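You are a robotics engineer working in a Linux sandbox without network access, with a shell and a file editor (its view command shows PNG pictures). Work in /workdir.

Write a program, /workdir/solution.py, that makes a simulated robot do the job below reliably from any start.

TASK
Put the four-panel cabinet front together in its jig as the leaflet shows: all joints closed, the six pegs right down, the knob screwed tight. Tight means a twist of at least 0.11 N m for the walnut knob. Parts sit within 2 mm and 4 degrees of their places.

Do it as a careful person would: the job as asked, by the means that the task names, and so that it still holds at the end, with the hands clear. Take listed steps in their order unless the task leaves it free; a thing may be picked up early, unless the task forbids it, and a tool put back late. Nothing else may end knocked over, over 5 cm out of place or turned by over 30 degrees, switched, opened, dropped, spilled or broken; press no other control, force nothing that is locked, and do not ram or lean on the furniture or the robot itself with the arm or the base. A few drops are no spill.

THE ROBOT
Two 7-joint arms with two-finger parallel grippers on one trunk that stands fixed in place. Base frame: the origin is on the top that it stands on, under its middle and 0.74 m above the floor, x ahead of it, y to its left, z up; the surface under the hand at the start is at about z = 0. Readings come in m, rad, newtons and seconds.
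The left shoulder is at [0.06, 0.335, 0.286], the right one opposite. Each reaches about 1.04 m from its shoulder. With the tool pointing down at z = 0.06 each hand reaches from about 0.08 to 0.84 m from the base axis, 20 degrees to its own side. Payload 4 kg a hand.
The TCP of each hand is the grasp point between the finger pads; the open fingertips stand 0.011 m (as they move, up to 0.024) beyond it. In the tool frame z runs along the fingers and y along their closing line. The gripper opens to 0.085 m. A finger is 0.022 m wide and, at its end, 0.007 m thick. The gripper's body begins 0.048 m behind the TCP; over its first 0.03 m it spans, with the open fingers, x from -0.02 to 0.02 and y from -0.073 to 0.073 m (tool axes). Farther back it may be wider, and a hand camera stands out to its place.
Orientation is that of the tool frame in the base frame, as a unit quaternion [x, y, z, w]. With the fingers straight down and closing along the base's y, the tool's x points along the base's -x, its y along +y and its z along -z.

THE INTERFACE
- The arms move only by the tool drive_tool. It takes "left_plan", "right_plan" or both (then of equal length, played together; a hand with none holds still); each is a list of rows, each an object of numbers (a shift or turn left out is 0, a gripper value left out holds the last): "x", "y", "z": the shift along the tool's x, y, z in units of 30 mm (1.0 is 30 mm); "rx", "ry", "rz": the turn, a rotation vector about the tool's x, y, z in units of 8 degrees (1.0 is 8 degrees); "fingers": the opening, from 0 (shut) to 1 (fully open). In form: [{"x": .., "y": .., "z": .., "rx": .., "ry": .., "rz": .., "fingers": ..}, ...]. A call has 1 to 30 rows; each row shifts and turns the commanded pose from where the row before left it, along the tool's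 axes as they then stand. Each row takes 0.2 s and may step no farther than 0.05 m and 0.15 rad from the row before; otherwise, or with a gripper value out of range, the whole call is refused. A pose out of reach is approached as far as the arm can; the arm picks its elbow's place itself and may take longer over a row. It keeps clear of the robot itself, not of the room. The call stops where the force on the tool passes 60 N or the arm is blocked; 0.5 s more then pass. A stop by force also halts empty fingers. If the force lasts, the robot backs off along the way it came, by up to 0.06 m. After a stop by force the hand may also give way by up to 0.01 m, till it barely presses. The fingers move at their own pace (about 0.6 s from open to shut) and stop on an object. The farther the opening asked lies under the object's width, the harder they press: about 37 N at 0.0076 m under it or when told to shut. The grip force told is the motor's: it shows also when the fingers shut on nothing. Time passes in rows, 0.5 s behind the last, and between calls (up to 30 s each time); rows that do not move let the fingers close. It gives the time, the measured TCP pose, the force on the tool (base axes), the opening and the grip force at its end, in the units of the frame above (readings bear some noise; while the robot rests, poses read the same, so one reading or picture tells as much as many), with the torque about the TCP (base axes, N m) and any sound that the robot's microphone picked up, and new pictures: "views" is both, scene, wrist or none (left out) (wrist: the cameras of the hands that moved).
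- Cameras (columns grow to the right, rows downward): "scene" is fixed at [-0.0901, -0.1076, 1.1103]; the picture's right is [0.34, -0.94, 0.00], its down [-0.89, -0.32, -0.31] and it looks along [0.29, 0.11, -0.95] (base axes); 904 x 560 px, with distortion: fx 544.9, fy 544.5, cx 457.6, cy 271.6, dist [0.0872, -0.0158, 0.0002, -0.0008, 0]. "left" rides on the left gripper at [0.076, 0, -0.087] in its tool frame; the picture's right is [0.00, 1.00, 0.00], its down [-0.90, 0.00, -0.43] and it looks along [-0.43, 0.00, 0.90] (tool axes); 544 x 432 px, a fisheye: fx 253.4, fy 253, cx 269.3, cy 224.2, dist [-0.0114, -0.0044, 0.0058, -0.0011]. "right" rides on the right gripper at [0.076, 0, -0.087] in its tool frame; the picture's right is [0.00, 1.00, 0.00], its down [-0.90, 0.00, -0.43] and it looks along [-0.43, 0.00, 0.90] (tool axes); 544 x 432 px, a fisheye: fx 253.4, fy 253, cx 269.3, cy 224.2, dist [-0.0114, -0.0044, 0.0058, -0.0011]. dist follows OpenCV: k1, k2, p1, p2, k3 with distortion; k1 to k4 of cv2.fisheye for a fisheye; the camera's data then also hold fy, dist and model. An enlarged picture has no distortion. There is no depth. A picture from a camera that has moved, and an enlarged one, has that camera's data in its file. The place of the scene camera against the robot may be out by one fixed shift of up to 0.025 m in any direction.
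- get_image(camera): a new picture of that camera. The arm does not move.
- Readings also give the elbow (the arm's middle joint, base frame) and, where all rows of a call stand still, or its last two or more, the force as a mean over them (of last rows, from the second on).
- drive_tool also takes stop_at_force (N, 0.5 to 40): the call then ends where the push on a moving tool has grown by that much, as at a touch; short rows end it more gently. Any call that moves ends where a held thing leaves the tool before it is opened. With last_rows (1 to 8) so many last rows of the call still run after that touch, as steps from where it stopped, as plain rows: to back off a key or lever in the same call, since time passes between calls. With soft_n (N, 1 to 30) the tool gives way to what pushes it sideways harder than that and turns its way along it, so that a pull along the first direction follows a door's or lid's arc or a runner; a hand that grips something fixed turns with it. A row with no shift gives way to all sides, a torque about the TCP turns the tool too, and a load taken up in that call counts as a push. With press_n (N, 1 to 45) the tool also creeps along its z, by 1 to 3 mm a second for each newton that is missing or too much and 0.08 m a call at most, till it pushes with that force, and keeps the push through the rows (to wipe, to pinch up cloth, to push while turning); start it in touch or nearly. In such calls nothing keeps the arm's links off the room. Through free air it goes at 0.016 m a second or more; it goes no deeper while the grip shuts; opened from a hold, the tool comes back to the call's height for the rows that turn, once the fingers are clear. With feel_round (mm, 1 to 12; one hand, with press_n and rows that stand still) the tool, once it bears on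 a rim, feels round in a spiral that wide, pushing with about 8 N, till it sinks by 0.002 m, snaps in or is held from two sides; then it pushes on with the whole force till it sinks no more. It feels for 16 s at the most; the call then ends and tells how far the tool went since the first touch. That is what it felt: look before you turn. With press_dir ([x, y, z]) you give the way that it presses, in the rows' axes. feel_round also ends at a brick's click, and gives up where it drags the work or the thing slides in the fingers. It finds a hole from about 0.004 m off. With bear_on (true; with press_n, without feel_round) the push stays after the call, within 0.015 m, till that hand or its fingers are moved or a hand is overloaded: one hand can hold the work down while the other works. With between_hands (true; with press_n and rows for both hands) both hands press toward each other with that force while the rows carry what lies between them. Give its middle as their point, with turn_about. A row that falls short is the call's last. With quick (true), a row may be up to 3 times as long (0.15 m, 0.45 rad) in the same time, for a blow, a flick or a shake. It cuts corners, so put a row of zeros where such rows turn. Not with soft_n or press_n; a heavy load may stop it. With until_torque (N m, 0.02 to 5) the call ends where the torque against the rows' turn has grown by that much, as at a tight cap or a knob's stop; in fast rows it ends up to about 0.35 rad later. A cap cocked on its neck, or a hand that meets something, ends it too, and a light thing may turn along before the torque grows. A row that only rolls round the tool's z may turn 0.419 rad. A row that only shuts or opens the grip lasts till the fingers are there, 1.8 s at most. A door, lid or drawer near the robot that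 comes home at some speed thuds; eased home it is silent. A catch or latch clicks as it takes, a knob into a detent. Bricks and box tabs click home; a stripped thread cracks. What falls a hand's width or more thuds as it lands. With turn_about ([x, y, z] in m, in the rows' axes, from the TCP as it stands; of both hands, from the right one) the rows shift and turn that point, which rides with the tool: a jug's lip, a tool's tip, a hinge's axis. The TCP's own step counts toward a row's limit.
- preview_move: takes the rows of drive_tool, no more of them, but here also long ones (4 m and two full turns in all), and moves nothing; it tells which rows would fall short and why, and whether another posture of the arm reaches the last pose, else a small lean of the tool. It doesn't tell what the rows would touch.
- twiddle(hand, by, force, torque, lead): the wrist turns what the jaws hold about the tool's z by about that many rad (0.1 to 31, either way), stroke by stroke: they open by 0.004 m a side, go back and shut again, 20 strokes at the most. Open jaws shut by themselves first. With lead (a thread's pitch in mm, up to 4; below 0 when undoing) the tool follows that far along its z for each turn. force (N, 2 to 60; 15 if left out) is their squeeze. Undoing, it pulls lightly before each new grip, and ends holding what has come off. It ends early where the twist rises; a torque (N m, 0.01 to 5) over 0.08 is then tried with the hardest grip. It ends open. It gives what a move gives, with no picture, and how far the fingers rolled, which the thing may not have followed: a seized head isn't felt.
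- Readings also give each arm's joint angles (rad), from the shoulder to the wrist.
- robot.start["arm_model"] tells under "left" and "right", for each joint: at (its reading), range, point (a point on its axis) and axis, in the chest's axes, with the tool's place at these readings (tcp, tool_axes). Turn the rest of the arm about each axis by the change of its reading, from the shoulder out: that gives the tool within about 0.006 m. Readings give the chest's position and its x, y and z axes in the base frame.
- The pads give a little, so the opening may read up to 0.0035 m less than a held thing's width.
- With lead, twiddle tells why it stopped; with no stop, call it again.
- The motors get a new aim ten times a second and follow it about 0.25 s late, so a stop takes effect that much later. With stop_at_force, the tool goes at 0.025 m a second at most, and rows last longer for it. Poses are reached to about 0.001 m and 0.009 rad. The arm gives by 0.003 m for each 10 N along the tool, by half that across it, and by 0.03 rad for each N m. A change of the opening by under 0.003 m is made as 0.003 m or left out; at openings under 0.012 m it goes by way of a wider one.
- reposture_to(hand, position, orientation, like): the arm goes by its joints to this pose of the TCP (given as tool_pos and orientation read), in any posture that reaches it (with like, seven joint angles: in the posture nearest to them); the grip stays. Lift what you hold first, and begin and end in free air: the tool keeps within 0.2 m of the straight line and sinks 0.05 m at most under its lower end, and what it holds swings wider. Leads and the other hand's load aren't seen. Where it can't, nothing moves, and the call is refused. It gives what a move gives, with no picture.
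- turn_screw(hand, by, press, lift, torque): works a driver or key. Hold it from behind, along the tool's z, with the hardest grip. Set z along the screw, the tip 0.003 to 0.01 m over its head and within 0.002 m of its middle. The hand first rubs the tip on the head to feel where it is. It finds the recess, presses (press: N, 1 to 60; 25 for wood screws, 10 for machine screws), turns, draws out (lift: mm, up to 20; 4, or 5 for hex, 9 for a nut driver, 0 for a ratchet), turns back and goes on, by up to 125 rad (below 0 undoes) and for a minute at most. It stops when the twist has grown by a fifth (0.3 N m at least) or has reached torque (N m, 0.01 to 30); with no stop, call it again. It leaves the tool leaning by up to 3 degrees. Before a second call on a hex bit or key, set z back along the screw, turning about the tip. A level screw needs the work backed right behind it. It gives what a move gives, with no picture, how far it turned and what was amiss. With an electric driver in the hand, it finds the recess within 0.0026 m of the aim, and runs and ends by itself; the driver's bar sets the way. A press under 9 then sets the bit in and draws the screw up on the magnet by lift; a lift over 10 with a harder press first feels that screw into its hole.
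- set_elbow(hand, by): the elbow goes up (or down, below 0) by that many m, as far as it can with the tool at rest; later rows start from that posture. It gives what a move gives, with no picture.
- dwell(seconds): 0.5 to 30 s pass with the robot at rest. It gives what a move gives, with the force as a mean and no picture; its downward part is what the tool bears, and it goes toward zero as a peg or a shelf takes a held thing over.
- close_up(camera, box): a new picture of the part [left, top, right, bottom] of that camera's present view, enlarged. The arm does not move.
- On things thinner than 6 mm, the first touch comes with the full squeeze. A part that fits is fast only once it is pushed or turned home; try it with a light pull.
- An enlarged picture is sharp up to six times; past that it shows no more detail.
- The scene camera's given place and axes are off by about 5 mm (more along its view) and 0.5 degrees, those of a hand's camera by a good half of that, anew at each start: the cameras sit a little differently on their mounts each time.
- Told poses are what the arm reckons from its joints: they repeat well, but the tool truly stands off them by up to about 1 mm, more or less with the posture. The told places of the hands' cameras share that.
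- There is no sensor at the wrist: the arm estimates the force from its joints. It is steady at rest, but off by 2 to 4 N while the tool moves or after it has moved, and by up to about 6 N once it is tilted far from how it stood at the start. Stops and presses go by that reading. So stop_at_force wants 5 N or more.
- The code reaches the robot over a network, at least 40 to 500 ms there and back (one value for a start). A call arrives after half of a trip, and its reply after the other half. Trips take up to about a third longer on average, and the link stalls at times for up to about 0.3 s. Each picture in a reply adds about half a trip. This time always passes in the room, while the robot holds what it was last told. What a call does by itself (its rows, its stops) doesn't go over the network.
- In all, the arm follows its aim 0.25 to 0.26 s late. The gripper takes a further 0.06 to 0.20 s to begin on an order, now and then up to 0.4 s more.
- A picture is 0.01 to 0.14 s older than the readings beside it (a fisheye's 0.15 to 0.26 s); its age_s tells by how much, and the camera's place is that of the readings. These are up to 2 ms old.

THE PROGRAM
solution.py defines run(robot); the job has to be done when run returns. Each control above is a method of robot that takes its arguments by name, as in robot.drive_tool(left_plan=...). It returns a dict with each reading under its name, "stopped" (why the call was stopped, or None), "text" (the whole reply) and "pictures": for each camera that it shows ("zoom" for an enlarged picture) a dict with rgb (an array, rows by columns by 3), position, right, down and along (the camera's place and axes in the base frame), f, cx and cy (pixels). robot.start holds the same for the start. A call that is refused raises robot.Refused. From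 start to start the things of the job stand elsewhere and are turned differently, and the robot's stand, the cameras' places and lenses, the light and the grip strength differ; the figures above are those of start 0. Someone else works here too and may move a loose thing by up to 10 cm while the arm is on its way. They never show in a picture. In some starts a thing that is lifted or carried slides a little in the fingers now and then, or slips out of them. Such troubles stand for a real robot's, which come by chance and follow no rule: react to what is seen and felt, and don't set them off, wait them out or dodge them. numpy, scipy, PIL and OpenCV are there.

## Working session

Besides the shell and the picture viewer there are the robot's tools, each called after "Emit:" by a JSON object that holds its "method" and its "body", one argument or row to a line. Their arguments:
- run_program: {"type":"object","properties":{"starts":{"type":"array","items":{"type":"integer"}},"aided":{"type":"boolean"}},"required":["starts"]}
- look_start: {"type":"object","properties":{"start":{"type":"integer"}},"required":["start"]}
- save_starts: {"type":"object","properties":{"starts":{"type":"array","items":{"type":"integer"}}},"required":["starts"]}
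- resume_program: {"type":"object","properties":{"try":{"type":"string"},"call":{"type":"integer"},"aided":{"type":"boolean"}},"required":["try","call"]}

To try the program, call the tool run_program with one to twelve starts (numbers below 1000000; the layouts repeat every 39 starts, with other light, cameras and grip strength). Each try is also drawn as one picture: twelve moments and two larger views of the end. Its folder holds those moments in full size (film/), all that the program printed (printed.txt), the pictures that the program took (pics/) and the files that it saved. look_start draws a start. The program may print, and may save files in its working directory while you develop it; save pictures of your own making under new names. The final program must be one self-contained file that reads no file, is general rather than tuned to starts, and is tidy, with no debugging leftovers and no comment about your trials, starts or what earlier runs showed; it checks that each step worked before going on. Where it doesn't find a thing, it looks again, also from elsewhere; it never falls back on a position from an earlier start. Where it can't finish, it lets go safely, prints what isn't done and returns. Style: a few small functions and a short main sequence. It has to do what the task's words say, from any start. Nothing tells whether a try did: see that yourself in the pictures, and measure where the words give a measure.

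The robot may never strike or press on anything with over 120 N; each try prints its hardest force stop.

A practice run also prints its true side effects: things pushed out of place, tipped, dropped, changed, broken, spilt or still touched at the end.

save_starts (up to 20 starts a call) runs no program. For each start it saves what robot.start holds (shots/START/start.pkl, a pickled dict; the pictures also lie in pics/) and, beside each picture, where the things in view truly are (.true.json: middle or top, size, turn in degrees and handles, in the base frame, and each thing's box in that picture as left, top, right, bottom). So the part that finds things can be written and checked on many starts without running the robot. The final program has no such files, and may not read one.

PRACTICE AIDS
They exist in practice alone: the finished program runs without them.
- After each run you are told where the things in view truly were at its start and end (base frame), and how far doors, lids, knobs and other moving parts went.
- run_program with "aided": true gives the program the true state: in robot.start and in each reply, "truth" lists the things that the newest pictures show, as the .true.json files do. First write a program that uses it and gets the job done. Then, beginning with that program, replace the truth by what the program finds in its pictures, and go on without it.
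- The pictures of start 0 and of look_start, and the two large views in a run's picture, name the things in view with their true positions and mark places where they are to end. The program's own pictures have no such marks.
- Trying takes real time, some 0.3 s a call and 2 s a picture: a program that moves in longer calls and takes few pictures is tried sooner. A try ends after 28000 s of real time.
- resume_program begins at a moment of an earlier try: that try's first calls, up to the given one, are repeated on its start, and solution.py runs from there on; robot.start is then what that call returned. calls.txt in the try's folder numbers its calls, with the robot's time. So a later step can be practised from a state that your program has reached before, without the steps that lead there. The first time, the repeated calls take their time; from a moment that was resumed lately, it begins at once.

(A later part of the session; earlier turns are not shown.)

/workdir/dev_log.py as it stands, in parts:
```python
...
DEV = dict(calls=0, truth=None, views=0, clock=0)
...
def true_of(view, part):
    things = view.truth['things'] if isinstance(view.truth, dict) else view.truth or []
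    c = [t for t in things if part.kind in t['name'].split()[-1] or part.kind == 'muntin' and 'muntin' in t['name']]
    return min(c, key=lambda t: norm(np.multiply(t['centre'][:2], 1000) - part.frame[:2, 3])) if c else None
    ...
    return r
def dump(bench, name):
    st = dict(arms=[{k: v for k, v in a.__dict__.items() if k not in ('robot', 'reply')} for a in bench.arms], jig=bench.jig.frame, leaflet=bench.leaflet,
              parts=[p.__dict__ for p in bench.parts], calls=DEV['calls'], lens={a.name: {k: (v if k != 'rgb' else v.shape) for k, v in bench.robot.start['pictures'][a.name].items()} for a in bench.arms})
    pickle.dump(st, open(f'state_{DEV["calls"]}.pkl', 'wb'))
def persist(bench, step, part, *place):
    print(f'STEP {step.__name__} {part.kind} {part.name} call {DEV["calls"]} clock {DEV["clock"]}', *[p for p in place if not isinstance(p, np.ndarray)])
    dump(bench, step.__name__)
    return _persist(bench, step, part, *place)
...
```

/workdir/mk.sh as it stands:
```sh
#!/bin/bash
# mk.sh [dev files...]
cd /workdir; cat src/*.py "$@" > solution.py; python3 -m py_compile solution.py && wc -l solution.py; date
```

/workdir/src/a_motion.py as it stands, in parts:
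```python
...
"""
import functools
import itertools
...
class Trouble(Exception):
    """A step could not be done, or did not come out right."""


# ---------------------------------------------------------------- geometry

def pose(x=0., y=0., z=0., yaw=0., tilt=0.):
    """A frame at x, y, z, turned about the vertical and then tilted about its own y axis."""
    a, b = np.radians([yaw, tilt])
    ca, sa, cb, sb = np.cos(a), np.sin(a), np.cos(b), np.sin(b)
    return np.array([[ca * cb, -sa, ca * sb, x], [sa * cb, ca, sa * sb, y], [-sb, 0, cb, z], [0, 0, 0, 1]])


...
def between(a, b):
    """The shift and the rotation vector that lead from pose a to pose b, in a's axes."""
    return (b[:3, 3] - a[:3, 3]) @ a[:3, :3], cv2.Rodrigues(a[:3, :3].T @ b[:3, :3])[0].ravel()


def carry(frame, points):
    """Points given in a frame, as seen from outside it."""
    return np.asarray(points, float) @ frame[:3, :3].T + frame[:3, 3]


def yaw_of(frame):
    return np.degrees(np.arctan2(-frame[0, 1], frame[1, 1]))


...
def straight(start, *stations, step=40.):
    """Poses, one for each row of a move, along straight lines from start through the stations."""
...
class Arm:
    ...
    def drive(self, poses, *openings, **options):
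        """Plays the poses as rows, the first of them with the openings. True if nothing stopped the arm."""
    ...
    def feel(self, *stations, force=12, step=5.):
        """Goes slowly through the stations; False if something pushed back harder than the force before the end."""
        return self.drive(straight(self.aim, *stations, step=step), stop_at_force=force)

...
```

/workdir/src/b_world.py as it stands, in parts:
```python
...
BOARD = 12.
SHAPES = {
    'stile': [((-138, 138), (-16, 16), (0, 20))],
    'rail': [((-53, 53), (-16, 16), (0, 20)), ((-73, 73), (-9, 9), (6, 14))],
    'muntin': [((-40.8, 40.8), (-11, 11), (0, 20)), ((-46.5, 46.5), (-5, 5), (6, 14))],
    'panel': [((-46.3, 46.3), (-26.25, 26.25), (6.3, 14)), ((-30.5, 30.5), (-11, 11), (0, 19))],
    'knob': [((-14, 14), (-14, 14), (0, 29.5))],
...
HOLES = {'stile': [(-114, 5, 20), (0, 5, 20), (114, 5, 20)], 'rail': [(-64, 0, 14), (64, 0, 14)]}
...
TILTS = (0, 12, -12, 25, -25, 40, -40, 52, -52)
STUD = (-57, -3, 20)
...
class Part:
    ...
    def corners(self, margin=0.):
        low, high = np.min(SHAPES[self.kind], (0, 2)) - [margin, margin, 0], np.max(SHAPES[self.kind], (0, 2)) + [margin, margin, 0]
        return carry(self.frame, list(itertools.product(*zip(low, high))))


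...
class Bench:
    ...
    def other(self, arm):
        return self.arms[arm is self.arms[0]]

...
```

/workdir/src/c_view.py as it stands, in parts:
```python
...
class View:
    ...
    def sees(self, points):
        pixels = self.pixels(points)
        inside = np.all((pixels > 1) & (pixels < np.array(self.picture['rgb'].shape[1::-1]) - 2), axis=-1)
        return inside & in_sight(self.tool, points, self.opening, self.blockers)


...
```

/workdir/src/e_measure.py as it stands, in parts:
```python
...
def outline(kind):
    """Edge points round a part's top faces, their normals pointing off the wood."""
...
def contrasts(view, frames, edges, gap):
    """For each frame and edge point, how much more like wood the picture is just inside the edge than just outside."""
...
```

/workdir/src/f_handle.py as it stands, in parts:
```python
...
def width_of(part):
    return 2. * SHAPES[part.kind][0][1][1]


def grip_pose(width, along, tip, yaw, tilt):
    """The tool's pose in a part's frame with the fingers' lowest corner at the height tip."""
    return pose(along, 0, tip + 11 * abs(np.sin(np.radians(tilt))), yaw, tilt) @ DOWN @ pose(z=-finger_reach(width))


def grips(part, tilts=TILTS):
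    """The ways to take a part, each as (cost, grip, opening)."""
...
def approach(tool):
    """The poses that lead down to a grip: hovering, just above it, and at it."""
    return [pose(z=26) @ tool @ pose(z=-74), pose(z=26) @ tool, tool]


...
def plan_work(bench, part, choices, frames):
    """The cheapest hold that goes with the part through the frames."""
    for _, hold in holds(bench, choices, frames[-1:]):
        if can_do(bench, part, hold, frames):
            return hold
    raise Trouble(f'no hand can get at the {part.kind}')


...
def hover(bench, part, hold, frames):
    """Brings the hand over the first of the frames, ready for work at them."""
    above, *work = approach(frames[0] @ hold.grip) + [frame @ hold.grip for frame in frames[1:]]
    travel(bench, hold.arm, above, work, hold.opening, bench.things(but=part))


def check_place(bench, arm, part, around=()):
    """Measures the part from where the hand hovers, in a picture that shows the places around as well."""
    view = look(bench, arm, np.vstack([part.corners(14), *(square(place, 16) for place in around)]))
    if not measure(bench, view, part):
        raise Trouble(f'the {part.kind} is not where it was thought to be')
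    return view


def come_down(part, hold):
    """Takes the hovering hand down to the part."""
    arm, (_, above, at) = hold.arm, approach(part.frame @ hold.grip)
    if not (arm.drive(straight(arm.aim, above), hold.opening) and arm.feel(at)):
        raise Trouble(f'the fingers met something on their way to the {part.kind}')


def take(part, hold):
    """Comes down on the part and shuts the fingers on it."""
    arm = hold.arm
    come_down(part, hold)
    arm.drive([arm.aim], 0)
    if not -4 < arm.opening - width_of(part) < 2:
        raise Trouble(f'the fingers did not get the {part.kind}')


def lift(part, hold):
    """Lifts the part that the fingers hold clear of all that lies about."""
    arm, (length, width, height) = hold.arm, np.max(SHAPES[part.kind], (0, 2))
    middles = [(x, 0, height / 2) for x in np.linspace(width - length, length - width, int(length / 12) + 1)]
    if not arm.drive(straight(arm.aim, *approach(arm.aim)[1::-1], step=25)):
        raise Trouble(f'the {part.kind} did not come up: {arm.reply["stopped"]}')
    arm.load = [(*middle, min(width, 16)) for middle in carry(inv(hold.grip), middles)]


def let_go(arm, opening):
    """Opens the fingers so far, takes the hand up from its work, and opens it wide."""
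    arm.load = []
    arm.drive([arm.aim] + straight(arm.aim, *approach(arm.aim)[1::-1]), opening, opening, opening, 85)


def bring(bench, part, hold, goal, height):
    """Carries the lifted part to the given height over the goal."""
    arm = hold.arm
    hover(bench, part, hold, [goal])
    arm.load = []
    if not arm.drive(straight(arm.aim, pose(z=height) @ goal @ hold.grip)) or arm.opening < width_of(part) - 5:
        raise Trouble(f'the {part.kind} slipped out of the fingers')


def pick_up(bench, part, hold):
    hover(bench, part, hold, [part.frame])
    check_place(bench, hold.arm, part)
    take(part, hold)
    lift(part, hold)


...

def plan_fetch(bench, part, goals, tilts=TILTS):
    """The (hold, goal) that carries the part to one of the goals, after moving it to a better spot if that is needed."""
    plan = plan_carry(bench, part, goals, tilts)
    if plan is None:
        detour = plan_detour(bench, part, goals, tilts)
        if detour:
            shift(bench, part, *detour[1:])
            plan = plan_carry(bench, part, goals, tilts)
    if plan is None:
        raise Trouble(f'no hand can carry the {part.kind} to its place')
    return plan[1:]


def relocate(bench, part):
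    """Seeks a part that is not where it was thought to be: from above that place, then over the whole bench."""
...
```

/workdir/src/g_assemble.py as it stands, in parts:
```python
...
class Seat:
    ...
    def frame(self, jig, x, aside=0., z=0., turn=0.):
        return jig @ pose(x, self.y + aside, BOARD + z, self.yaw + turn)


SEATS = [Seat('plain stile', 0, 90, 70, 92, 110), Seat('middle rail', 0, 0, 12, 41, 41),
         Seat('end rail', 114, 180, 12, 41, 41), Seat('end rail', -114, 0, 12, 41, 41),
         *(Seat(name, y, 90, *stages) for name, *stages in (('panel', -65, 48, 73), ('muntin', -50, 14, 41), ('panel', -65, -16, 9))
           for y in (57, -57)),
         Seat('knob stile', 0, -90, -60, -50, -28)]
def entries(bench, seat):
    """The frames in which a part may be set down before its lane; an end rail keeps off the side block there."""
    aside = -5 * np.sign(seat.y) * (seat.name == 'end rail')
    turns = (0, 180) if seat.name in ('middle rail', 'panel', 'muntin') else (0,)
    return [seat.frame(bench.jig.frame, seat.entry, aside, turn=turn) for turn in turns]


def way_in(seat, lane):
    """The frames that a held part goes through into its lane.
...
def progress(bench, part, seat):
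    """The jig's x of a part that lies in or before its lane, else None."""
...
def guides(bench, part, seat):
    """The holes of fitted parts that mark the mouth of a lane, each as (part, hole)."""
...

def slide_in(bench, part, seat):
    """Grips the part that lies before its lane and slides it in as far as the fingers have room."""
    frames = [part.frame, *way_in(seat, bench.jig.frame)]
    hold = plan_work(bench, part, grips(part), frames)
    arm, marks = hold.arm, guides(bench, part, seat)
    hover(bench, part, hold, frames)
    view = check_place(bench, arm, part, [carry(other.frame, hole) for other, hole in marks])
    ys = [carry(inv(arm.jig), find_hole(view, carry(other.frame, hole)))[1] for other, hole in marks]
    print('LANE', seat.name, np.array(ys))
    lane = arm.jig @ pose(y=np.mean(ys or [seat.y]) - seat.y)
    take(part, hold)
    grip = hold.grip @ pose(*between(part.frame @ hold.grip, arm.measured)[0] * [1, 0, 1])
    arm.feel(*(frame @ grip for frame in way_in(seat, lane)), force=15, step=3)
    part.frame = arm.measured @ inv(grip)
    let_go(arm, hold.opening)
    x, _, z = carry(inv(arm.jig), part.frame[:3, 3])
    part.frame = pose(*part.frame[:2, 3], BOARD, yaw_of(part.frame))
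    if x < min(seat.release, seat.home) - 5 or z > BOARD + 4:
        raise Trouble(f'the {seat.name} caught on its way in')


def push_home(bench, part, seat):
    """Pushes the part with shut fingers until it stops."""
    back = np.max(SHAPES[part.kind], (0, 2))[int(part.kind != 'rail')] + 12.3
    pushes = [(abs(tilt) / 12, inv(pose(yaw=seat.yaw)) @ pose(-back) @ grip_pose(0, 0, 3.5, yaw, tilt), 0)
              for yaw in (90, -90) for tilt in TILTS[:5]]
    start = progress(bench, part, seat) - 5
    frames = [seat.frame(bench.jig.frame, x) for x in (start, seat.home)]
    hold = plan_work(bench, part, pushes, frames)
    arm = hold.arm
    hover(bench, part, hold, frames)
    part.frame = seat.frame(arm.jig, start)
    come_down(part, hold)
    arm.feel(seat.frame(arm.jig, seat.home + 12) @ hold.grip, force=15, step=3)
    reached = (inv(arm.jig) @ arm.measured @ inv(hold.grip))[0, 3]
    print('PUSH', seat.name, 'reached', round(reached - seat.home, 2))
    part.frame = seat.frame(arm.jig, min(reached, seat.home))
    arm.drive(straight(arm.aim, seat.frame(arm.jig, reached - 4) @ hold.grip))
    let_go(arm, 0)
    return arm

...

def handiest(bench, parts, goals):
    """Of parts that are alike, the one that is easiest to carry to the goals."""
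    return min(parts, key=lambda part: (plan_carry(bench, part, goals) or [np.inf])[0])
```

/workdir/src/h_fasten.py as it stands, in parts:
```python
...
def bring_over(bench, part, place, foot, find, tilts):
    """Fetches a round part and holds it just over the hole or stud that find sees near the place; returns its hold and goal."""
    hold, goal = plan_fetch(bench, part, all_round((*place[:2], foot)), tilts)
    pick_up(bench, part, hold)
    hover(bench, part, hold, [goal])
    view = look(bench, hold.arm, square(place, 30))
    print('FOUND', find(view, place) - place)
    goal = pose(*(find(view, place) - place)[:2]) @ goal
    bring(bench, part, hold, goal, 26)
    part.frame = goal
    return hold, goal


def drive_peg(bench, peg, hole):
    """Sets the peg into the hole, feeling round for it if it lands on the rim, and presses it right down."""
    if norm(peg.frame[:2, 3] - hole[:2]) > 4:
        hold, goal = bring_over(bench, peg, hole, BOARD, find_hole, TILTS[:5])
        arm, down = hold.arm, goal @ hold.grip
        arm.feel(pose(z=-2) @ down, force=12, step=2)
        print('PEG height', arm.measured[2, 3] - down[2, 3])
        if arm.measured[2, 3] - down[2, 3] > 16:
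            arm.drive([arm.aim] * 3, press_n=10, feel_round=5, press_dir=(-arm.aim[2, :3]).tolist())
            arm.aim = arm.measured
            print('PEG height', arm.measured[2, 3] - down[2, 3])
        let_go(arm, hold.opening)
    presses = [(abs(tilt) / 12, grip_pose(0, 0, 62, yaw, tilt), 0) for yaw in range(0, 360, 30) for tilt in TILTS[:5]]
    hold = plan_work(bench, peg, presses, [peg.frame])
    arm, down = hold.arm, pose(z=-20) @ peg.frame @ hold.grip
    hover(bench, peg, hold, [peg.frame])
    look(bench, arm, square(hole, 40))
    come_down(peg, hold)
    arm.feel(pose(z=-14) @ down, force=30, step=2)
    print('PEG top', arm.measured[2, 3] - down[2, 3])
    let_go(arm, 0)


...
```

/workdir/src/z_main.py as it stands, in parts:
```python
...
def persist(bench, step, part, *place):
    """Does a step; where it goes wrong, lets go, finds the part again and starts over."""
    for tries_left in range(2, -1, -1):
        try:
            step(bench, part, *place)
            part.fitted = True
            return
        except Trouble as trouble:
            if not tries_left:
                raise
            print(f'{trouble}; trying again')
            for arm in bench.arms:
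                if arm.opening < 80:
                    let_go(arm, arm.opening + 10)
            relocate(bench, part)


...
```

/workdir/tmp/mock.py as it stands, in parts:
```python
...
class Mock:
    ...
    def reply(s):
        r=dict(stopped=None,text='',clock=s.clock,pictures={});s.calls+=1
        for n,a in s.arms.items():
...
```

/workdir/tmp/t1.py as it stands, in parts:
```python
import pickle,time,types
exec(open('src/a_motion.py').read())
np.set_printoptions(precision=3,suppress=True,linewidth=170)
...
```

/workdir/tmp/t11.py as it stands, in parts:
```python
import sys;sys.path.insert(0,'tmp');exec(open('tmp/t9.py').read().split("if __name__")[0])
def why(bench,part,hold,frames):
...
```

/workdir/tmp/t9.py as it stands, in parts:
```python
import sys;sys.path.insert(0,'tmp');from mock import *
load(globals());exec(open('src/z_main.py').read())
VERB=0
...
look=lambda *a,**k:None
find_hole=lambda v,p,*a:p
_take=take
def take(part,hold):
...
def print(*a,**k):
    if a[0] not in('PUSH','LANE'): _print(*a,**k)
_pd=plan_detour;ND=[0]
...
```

```bash
cd /workdir; for s in 0 2; do echo == $s; grep -vE '^ +[0-9]+ +[0-9.]+ [lr] |VIEW|^ *$' runs/011_start$s/printed.txt | cut -c1-200 | tail -n +7; done
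```

```text
== 0
  MEASURE v25 stile plain stile True moved [-0.36  0.03] 0.1 jig [175.18  88.67] 85.7 | plain stile off [-0.03  1.12] 179.7 z [0.0, 0.02] tilt 0
  MEASURE v26 stile plain stile True moved [-0.5   0.38] -0.4 jig [69.5   0.38] 89.6 | plain stile off [0.18 0.96] 179.5 z [0.012, 0.032] tilt 0
LANE plain stile []
PUSH plain stile reached 0.63
  MEASURE v27 stile plain stile True moved [ 0.5 -0.5] 0.0 jig [110.5  -0.5] 90.0 | plain stile off [0.17 0.03] 179.9 z [0.012, 0.032] tilt 0
STEP install rail middle rail call 79 clock 179.5 Seat(name='middle rail', y=0, yaw=0, entry=12, release=41, home=41)
  MEASURE v28 rail middle rail True moved [-1.25 -2.62] 1.0 jig [-133.14  175.55] 65.1 | double-grooved rail off [ 0.75 -0.62] -180.0 z [0.0, 0.02] tilt 0
  MEASURE v29 rail middle rail True moved [-2.9   0.71] 0.4 jig [9.1  0.71] 0.4 | double-grooved rail off [-2.22 -0.64] -179.7 z [0.012, 0.032] tilt 0
LANE middle rail [-1.18]
PUSH middle rail reached 2.53
  MEASURE v30 rail middle rail True moved [ 1.75 -0.5 ] 0.4 jig [41.62 -0.73] 0.7 | double-grooved rail off [ 0.29 -0.12] -179.3 z [0.012, 0.032] tilt 0
STEP install rail end rail call 104 clock 234.8 Seat(name='end rail', y=114, yaw=180, entry=12, release=41, home=41)
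  MEASURE v31 rail end rail True moved [ 1.2 -0.5] 0.2 jig [ 79.65 491.87] -89.9 | end rail off [-0.07  0.44] -180.0 z [0.0, 0.02] tilt 0
  MEASURE v32 rail end rail True moved [-0.4 -0.3] 0.0 jig [ 11.6 108.7] 180.0 | end rail off [0.41 0.35] 179.9 z [0.012, 0.032] tilt 0
LANE end rail [114.]
PUSH end rail reached 1.11
  MEASURE v33 rail end rail True moved [1.6 0.5] 0.0 jig [ 42.6 114.5] 180.0 | end rail off [1.42 0.11] 179.9 z [0.012, 0.032] tilt 0
STEP install rail end rail call 128 clock 286.1 Seat(name='end rail', y=-114, yaw=0, entry=12, release=41, home=41)
  MEASURE v34 rail end rail True moved [-0.53  0.67] -0.2 jig [-49.84 432.69] 163.4 | end rail off [-0.63  0.42] -179.7 z [0.0, 0.02] tilt 0
  MEASURE v35 rail end rail True moved [-2.3  0.5] -0.2 jig [   9.7 -108.5] -0.2 | end rail off [0.24 0.15] 179.8 z [0.012, 0.032] tilt 0
LANE end rail [-113.7]
PUSH end rail reached 1.53
  MEASURE v36 rail end rail True moved [1.57 0.25] -0.2 jig [  42.57 -113.75] -0.2 | end rail off [ 1.11 -0.14] 179.7 z [0.012, 0.032] tilt 0
STEP install panel  call 153 clock 341.4 Seat(name='panel', y=57, yaw=90, entry=-65, release=48, home=73)
  MEASURE v37 panel  True moved [-1.81 -1.9 ] -0.2 jig [-133.33 -126.73] 95.8 | raised panel off [ 0.19 -0.9 ] 179.8 z [0.0, 0.019] tilt 0
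  MEASURE v38 panel  True moved [0.4 0.3] -0.5 jig [-64.6  57.3] 89.5 | raised panel off [0.15 0.05] 179.4 z [0.012, 0.031] tilt 0
LANE panel [114.55  -0.6 ]
PUSH panel reached 1.56
  MEASURE v39 panel  True moved [ 2.1 -0.1] 0.0 jig [75.1 56.9] 90.0 | raised panel off [ 0.85 -0.53] 179.9 z [0.012, 0.031] tilt 0
the panel did not go home; trying again
PUSH panel reached 1.8
  MEASURE v41 panel  True moved [1.4  6.07] 0.1 jig [74.39 63.07] 90.1 | raised panel off [0.15 5.64] -179.9 z [0.012, 0.031] tilt 0
STEP install panel  call 186 clock 404.5 Seat(name='panel', y=-57, yaw=90, entry=-65, release=48, home=73)
  MEASURE v42 panel  True moved [-1.96 -3.14] -3.3 jig [  34.66 -241.77] 84.7 | raised panel off [ 0.04 -0.14] 179.7 z [0.0, 0.019] tilt 0
  MEASURE v43 panel  True moved [ 0.5 -0.4] 0.2 jig [-64.5 -57.4] 90.2 | raised panel off [ 0.1  -0.66] -179.8 z [0.012, 0.031] tilt 0
LANE panel [-113.62    0.45]
PUSH panel reached 1.97
  MEASURE v44 panel  True moved [0.71 6.7 ] 0.0 jig [ 73.7 -50.3] 90.0 | raised panel off [-0.69  6.27] 179.9 z [0.012, 0.031] tilt 0
STEP install muntin  call 210 clock 454.5 Seat(name='muntin', y=57, yaw=90, entry=-50, release=14, home=41)
  MEASURE v45 muntin  True moved [ 1.43 -0.95] -0.9 jig [  98.04 -230.5 ] 87.2 | muntin bar off [0.43 0.05] -179.9 z [0.0, 0.02] tilt 0
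  MEASURE v46 muntin  True moved [-0.19  0.4 ] 0.2 jig [-50.19  57.4 ] 90.2 | muntin bar off [0.56 0.13] -179.8 z [0.012, 0.032] tilt 0
LANE muntin [114.1   0.3]
PUSH muntin reached 1.77
  MEASURE v47 muntin  False moved [0. 0.] 0.0 jig [41. 57.] 90.0 | muntin bar off [-1.25  0.61] 179.9 z [0.012, 0.032] tilt 0
the muntin is not where it was thought to be; trying again
Traceback (most recent call last):
  File "solution.py", line 1208, in persist
    step(bench, part, *place)
    ~~~~^^^^^^^^^^^^^^^^^^^^^
  File "solution.py", line 1112, in install
    check_place(bench, arm, part)
    ~~~~~~~~~~~^^^^^^^^^^^^^^^^^^
  File "solution.py", line 914, in check_place
    raise Trouble(f'the {part.kind} is not where it was thought to be')
<run_path>.Trouble: the muntin is not where it was thought to be
During handling of the above exception, another exception occurred:
Traceback (most recent call last):
  File "solution.py", line 1303, in run
    _run(Proxy(robot))
    ~~~~^^^^^^^^^^^^^^
  File "solution.py", line 1224, in run
    assemble(bench)
    ~~~~~~~~^^^^^^^
  File "solution.py", line 1230, in assemble
    persist(bench, install, handiest(bench, loose, entries(bench, seat)), seat)
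    ~~~~~~~^^^^^^^^^^^^^^^^^^^^^^^^^^^^^^^^^^^^^^^^^^^^^^^^^^^^^^^^^^^^^^^^^^^^
  File "solution.py", line 1300, in persist
    return _persist(bench, step, part, *place)
  File "solution.py", line 1218, in persist
    relocate(bench, part)
    ~~~~~~~~^^^^^^^^^^^^^
  File "solution.py", line 996, in relocate
    raise Trouble(f'a {part.kind} is not to be found')
<run_path>.Trouble: a muntin is not to be found
END clock 555.8 calls 262 cpu 24.530868625
== 2
  MEASURE v25 stile plain stile True moved [-0.16 -0.12] 0.5 jig [-125.01  233.1 ] 17.2 | plain stile off [-0.11 -0.4 ] -179.9 z [0.0, 0.02] tilt 0
  MEASURE v26 stile plain stile True moved [-0.66 -0.01] -0.3 jig [69.34 -0.01] 89.7 | plain stile off [-0.24 -0.91] 179.6 z [0.012, 0.032] tilt 0
LANE plain stile []
PUSH plain stile reached 0.85
  MEASURE v27 stile plain stile True moved [ 0.5 -0.5] 0.0 jig [110.26  -0.24] 90.1 | plain stile off [-0.32 -0.21] 180.0 z [0.012, 0.032] tilt 0
STEP install rail middle rail call 77 clock 157.1 Seat(name='middle rail', y=0, yaw=0, entry=12, release=41, home=41)
  MEASURE v28 rail middle rail True moved [-0.56 -2.77] -1.2 jig [113.54 239.21] 170.9 | double-grooved rail off [-0.56  0.23] 179.8 z [0.0, 0.02] tilt 0
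  MEASURE v29 rail middle rail True moved [-0.9  0.2] -0.2 jig [11.1  0.2] -0.2 | double-grooved rail off [-0.48  0.42] -0.3 z [0.012, 0.032] tilt 0
LANE middle rail [-0.]
PUSH middle rail reached 1.37
  MEASURE v30 rail middle rail True moved [ 1.67 -0.55] 0.2 jig [42.43 -0.38] 0.3 | double-grooved rail off [ 0.85 -0.22] 0.2 z [0.012, 0.032] tilt 0
STEP install rail end rail call 100 clock 196.9 Seat(name='end rail', y=114, yaw=180, entry=12, release=41, home=41)
  MEASURE v31 rail end rail True moved [-0.06  0.54] 0.0 jig [171.69 423.93] 118.2 | end rail off [-1.02 -0.18] -179.9 z [0.0, 0.02] tilt 0
  MEASURE v32 rail end rail True moved [-0.7 -0.4] -0.2 jig [ 11.3 108.6] 179.8 | end rail off [-0.06 -0.18] 179.6 z [0.012, 0.032] tilt 0
LANE end rail [114.26]
PUSH end rail reached 1.75
  MEASURE v33 rail end rail True moved [ 0.68 -0.37] -0.2 jig [ 41.68 113.63] 179.8 | end rail off [ 0.33 -0.21] 179.7 z [0.012, 0.032] tilt 0
STEP install rail end rail call 124 clock 243.0 Seat(name='end rail', y=-114, yaw=0, entry=12, release=41, home=41)
  MEASURE v34 rail end rail True moved [-0.5   0.52] 0.0 jig [-61.18 418.28] -102.2 | end rail off [ 0.09 -0.35] 179.7 z [0.0, 0.02] tilt 0
  MEASURE v35 rail end rail True moved [-0.2   1.09] -0.5 jig [  11.8  -107.91] -0.5 | end rail off [-0.    0.31] -179.7 z [0.012, 0.032] tilt 0
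LANE end rail [-114.3]
PUSH end rail reached 2.33
  MEASURE v36 rail end rail True moved [ 1.9 -1.6] 0.0 jig [  42.82 -115.43] 0.1 | end rail off [ 1.   -0.27] 180.0 z [0.012, 0.032] tilt 0
the end rail did not go home; trying again
  MEASURE v38 rail  True moved [4.72 0.25] -0.2 jig [  41.53 -114.91] -0.1 | end rail off [-0.28  0.25] 179.8 z [0.012, 0.032] tilt 0
PUSH end rail reached 2.16
  MEASURE v39 rail end rail True moved [ 1.6 -1.8] 0.0 jig [  42.52 -115.63] 0.1 | end rail off [ 0.7  -0.47] 180.0 z [0.012, 0.032] tilt 0
STEP install panel  call 161 clock 320.2 Seat(name='panel', y=57, yaw=90, entry=-65, release=48, home=73)
  MEASURE v40 panel  True moved [ 0.27 -1.69] 0.6 jig [  22.57 -356.89] 92.7 | raised panel off [0.27 0.31] 179.6 z [0.0, 0.019] tilt 0
  MEASURE v41 panel  True moved [0.4 1.1] 0.0 jig [-64.6  58.1] 90.0 | raised panel off [-0.06  0.48] -0.1 z [0.012, 0.031] tilt 0
LANE panel [113.24  -0.73]
PUSH panel reached 2.35
  MEASURE v42 panel  True moved [ 1.3 -3.3] 0.0 jig [73.98 53.91] 90.1 | raised panel off [-0.49 -2.99] -0.0 z [0.012, 0.031] tilt 0
STEP install panel  call 187 clock 376.8 Seat(name='panel', y=-57, yaw=90, entry=-65, release=48, home=73)
  MEASURE v43 panel  True moved [-1.38 -1.82] 1.4 jig [  14.66 -225.04] 93.5 | raised panel off [-0.38  0.18] -179.6 z [0.0, 0.019] tilt 0
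the right arm was stopped on its way: stopped in row 9 (right hand): the held thing left the tool; the commanded pose is now the measured one; trying again
  MEASURE v45 panel  True moved [-0.63 -1.11] -1.6 jig [  15.38 -209.33] 134.5 | raised panel off [ 0.37 -0.11] -179.6 z [0.0, 0.019] tilt 0
  MEASURE v46 panel  True moved [0.48 0.2 ] 0.1 jig [-64.52 -56.8 ] 90.1 | raised panel off [-0.22  0.58] 0.0 z [0.012, 0.031] tilt 0
LANE panel [-115.45   -0.28]
PUSH panel reached 2.24
  MEASURE v47 panel  True moved [ 1.07 -1.32] -0.5 jig [ 73.91 -58.11] 89.6 | raised panel off [-0.79 -0.01] -0.5 z [0.012, 0.031] tilt 0
STEP install muntin  call 222 clock 444.8 Seat(name='muntin', y=57, yaw=90, entry=-50, release=14, home=41)
  MEASURE v48 muntin  True moved [-5.31 -4.55] 0.0 jig [ -90.78 -464.99] 24.1 | muntin bar off [-0.31 -0.55] 0.0 z [0.0, 0.02] tilt 0
  MEASURE v49 muntin  True moved [0.91 0.6 ] -0.2 jig [-49.09  57.6 ] 89.8 | muntin bar off [ 0.45 -1.05] -0.4 z [0.012, 0.032] tilt 0
LANE muntin [112.79  -1.93]
PUSH muntin reached 2.03
  MEASURE v50 muntin  False moved [0. 0.] 0.0 jig [40.68 57.16] 90.1 | muntin bar off [-1.79  2.33] -0.0 z [0.012, 0.032] tilt 0
the muntin is not where it was thought to be; trying again
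Traceback (most recent call last):
  File "solution.py", line 1208, in persist
    step(bench, part, *place)
    ~~~~^^^^^^^^^^^^^^^^^^^^^
  File "solution.py", line 1112, in install
    check_place(bench, arm, part)
    ~~~~~~~~~~~^^^^^^^^^^^^^^^^^^
  File "solution.py", line 914, in check_place
    raise Trouble(f'the {part.kind} is not where it was thought to be')
<run_path>.Trouble: the muntin is not where it was thought to be
During handling of the above exception, another exception occurred:
Traceback (most recent call last):
  File "solution.py", line 1303, in run
    _run(Proxy(robot))
    ~~~~^^^^^^^^^^^^^^
  File "solution.py", line 1224, in run
    assemble(bench)
    ~~~~~~~~^^^^^^^
  File "solution.py", line 1230, in assemble
    persist(bench, install, handiest(bench, loose, entries(bench, seat)), seat)
    ~~~~~~~^^^^^^^^^^^^^^^^^^^^^^^^^^^^^^^^^^^^^^^^^^^^^^^^^^^^^^^^^^^^^^^^^^^^
  File "solution.py", line 1300, in persist
    return _persist(bench, step, part, *place)
  File "solution.py", line 1218, in persist
    relocate(bench, part)
    ~~~~~~~~^^^^^^^^^^^^^
  File "solution.py", line 996, in relocate
    raise Trouble(f'a {part.kind} is not to be found')
<run_path>.Trouble: a muntin is not to be found
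END clock 546.7 calls 275 cpu 24.69944306
```

```bash
cd /workdir
python3 - <<'EOF'
import sys;sys.path.insert(0,'/workdir/tmp');from sub import *
sub('src/a_motion.py',('''    """A step could not be done, or did not come out right."""
''','''    """A step could not be done, or did not come out right."""


class Lost(Trouble):
    """A part is not where it was thought to be."""
'''))
sub('src/f_handle.py',("raise Trouble(f'the {part.kind} is not where","raise Lost(f'the {part.kind} is not where"),
("raise Trouble(f'the fingers met","raise Lost(f'the fingers met"),("raise Trouble(f'the fingers did not","raise Lost(f'the fingers did not"))
cut('src/f_handle.py','def lift(','def let_go','''@contextlib.contextmanager
def carrying(part, hold):
    """Watches over a part while it is in the air: if it slips out, it is to be sought under the hand."""
    arm, (length, width, height) = hold.arm, np.max(SHAPES[part.kind], (0, 2))
    middles = [(x, 0, height / 2) for x in np.linspace(width - length, length - width, int(length / 12) + 1)]
    arm.load = [(*middle, min(width, 16)) for middle in carry(inv(hold.grip), middles)]
    try:
        yield
    except Trouble:
        if arm.opening > width_of(part) - 5 and 'left the tool' not in (arm.reply['stopped'] or ''):
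            raise
        part.frame = pose(*arm.measured[:2, 3])
        raise Lost(f'the {part.kind} slipped out of the fingers')
    finally:
        arm.load = []


''')
cut('src/f_handle.py','def bring(','def plan_fetch','''def go(arm, *stations):
    if not arm.drive(straight(arm.aim, *stations, step=25)) or arm.opening < 3:
        raise Trouble(f'the {arm.name} arm was stopped: {arm.reply["stopped"]}')


def bring(bench, part, hold, goal):
    """Takes the part from where it lies and holds it high over the goal."""
    hover(bench, part, hold, [part.frame])
    check_place(bench, hold.arm, part)
    take(part, hold)
    with carrying(part, hold):
        go(hold.arm, *approach(hold.arm.aim)[1::-1])
        hover(bench, part, hold, [goal])


def shift(bench, part, hold, goal):
    """Takes the part from where it lies and sets it down at the goal."""
    bring(bench, part, hold, goal)
    with carrying(part, hold):
        go(hold.arm, pose(z=22) @ goal @ hold.grip)
    hold.arm.feel(goal @ hold.grip, force=15)
    part.frame = goal
    let_go(hold.arm, hold.opening)


''')
sub('src/f_handle.py',("    arm.load = []\n    arm.drive([arm.aim] + ","    arm.drive([arm.aim] + "))
sub('src/a_motion.py',("import functools","import contextlib\nimport functools"))
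sub('src/h_fasten.py',("    pick_up(bench, part, hold)\n    hover(bench, part, hold, [goal])\n","    bring(bench, part, hold, goal)\n"),
("    bring(bench, part, hold, goal, 26)\n","    with carrying(part, hold):\n        go(hold.arm, pose(z=26) @ goal @ hold.grip)\n"),
("    print('FOUND', find(view, place) - place)\n","    print('FOUND', find(view, place) - place)\n"),
("        arm.feel(pose(z=-2) @ down, force=12, step=2)\n","        arm.feel(pose(z=-3) @ down, force=12, step=2)\n"))
cut('src/g_assemble.py','def slide_in','def handiest','''def slide_in(bench, part, seat):
    """Grips the part that lies before its lane and slides it in as far as the fingers have room; returns the arm."""
    frames = [part.frame, *way_in(seat, bench.jig.frame)]
    hold = plan_work(bench, part, grips(part), frames[:-1] + [seat.frame(bench.jig.frame, min(seat.release, seat.home))])
    arm, marks = hold.arm, guides(bench, part, seat)
    hover(bench, part, hold, frames[:-1])
    view = check_place(bench, arm, part, [carry(other.frame, hole) for other, hole in marks])
    ys = [carry(inv(arm.jig), find_hole(view, carry(other.frame, hole)))[1] for other, hole in marks]
    print('LANE', seat.name, np.array(ys))
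    lane = arm.jig @ pose(y=np.mean(ys or [seat.y]) - seat.y)
    take(part, hold)
    grip = hold.grip @ pose(*between(part.frame @ hold.grip, arm.measured)[0] * [1, 0, 1])
    arm.feel(*(frame @ grip for frame in way_in(seat, lane)), force=15, step=3)
    reached = arm.measured @ inv(grip)
    part.frame = pose(*reached[:2, 3], BOARD, yaw_of(reached))
    let_go(arm, hold.opening)
    print('SLID', seat.name, (inv(lane) @ reached)[:3, 3])
    if progress(bench, part, seat) < min(seat.release, seat.home) - 5 or reached[2, 3] > BOARD + 4:
        raise Trouble(f'the {seat.name} caught on its way in')
    return arm


def push_home(bench, part, seat):
    """Pushes the part with shut fingers: a stile or rail until it stops, one that floats in grooves to its place. Returns the arm."""
    back = np.max(SHAPES[part.kind], (0, 2))[int(part.kind != 'rail')] + (11.5 if part.kind in ('panel', 'rail') else 12.3)
    pushes = [(abs(tilt) / 12, inv(pose(yaw=seat.yaw)) @ pose(-back) @ grip_pose(0, 0, 3.5, yaw, tilt), 0)
              for yaw in (90, -90) for tilt in TILTS[:5]]
    start = progress(bench, part, seat) - 5
    frames = [seat.frame(bench.jig.frame, x) for x in (start, seat.home)]
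    hold = plan_work(bench, part, pushes, frames)
    arm = hold.arm
    hover(bench, part, hold, frames)
    part.frame = seat.frame(arm.jig, start)
    come_down(part, hold)
    arm.feel(seat.frame(arm.jig, seat.home + 16 * (part.kind in HOLES)) @ hold.grip, force=20, step=3)
    reached = (inv(arm.jig) @ arm.measured @ inv(hold.grip))[0, 3]
    print('PUSH', seat.name, 'reached', round(reached - seat.home, 2))
    part.frame = seat.frame(arm.jig, min(reached, seat.home))
    back_off = seat.frame(arm.jig, reached - 4) @ hold.grip
    arm.drive(straight(arm.aim, back_off, pose(z=26) @ back_off, pose(35) @ approach(back_off)[0]), 0, 0, 0, 85)
    return arm


def short_of_home(bench, arm, part, seat):
    """How far a picture shows the rear edge of a part in its lane to be short of home."""
    view = look(bench, arm, part.corners(14))
    rear, _ = np.min(carry(inv(arm.jig), part.corners()), axis=0)[:2]
    edges = np.c_[outline(part.kind), np.ones(len(outline(part.kind)))]
    edges = edges[(carry(inv(arm.jig) @ part.frame, edges[:, :3])[:, 0] < rear + 1) & (edges[:, 3:5] @ part.frame[0, :2] < -.9)]
    edges = edges[view.sees(carry(part.frame, edges[:, :3]))]
    frames = np.array([pose(x) @ part.frame for x in np.arange(-6, 6, .1)])
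    scores = contrasts(view, frames, edges, .6).mean(1)
    print('REAR', seat.name, round(scores.max(), 1), round(carry(inv(arm.jig), frames[np.argmax(scores), :3, 3])[0] - seat.home, 2), len(edges))
    if not scores.max() > 2:
        raise Lost(f'the {seat.name} is not in its lane')
    part.frame = frames[np.argmax(scores)]
    return seat.home - carry(inv(arm.jig), part.frame[:3, 3])[0]


def install(bench, part, seat):
    if progress(bench, part, seat) is None:
        shift(bench, part, *plan_fetch(bench, part, entries(bench, seat)))
    if progress(bench, part, seat) < min(seat.release, seat.home) - 5:
        arm = slide_in(bench, part, seat)
        if part.kind == 'rail' and short_of_home(bench, arm, part, seat) < 1.5:
            return
    if short_of_home(bench, push_home(bench, part, seat), part, seat) > 2:
        raise Trouble(f'the {seat.name} did not go home')


''')
sub('src/g_assemble.py',("12, 41, 41","12, 51, 41"))
sub('src/z_main.py',("            relocate(bench, part)","            if isinstance(trouble, Lost):\n                relocate(bench, part)"),("range(2, -1, -1)","range(3, -1, -1)"))
sub('tmp/t9.py',("('PUSH','LANE')","('PUSH','LANE','SLID')"),("_take=take","short_of_home=lambda b,a,p,s:setattr(p,'frame',s.frame(b.jig.frame,s.home)) or 0\ndef progress(b,p,s,f=progress): return min(f(b,p,s) or 1e9,1e9) if f(b,p,s) is not None else (s.home if p.kind=='rail' and abs((inv(b.jig.frame)@p.frame)[0,3]-51)<2 else None)"))
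sub('dev_log.py',("def dump(",'''_soh = short_of_home
def short_of_home(bench, arm, part, seat):
    r = _soh(bench, arm, part, seat)
    import types
    t = true_of(types.SimpleNamespace(truth=DEV['truth']), part)
    if t: print('   TRUE', t['name'], t['centre'], t['yaw'], 'x-home', round(t['centre'][0] * 1000 - 311.7 - seat.home, 1))
    return r
def dump('''))
EOF
timeout 570 python3 tmp/t9.py 0 1 2 3 16 22
```

```text
0 [313.  50.] clock 435 calls 210 rep 0 0 detours 0 cpu 3.7
1 [313.   0.] clock 441 calls 210 rep 1 9 detours 0 cpu 3.7
2 [ 313. -100.] clock 465 calls 211 rep 2 12 detours 0 cpu 3.2
3 [313. 100.] clock 447 calls 210 rep 3 23 detours 0 cpu 3.3
16 [ 313. -200.] clock 578 calls 227 rep 12 118 detours 0 cpu 4.2
22 [ 313. -200.] clock 534 calls 221 rep 6 58 detours 0 cpu 4.3
```

```bash
cd /workdir && cat > dev_x.py <<'EOF'
def assemble(bench):
    knob, stile = (next(part for part in bench.parts if name in (part.name, part.kind)) for name in ('knob', 'knob stile'))
    persist(bench, install, stile, SEATS[0])
    for hole in carry(stile.frame, HOLES['stile'])[:2]:
        loose = [part for part in bench.parts if not part.fitted and part.kind == 'peg']
        try: persist(bench, drive_peg, loose[0], hole)
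        except Trouble as e: print('FAILED', e)
    persist(bench, screw_knob, knob, carry(stile.frame, STUD))
EOF
./mk.sh dev_log.py dev_x.py
```

```text
1352 solution.py
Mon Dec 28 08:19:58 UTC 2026
```

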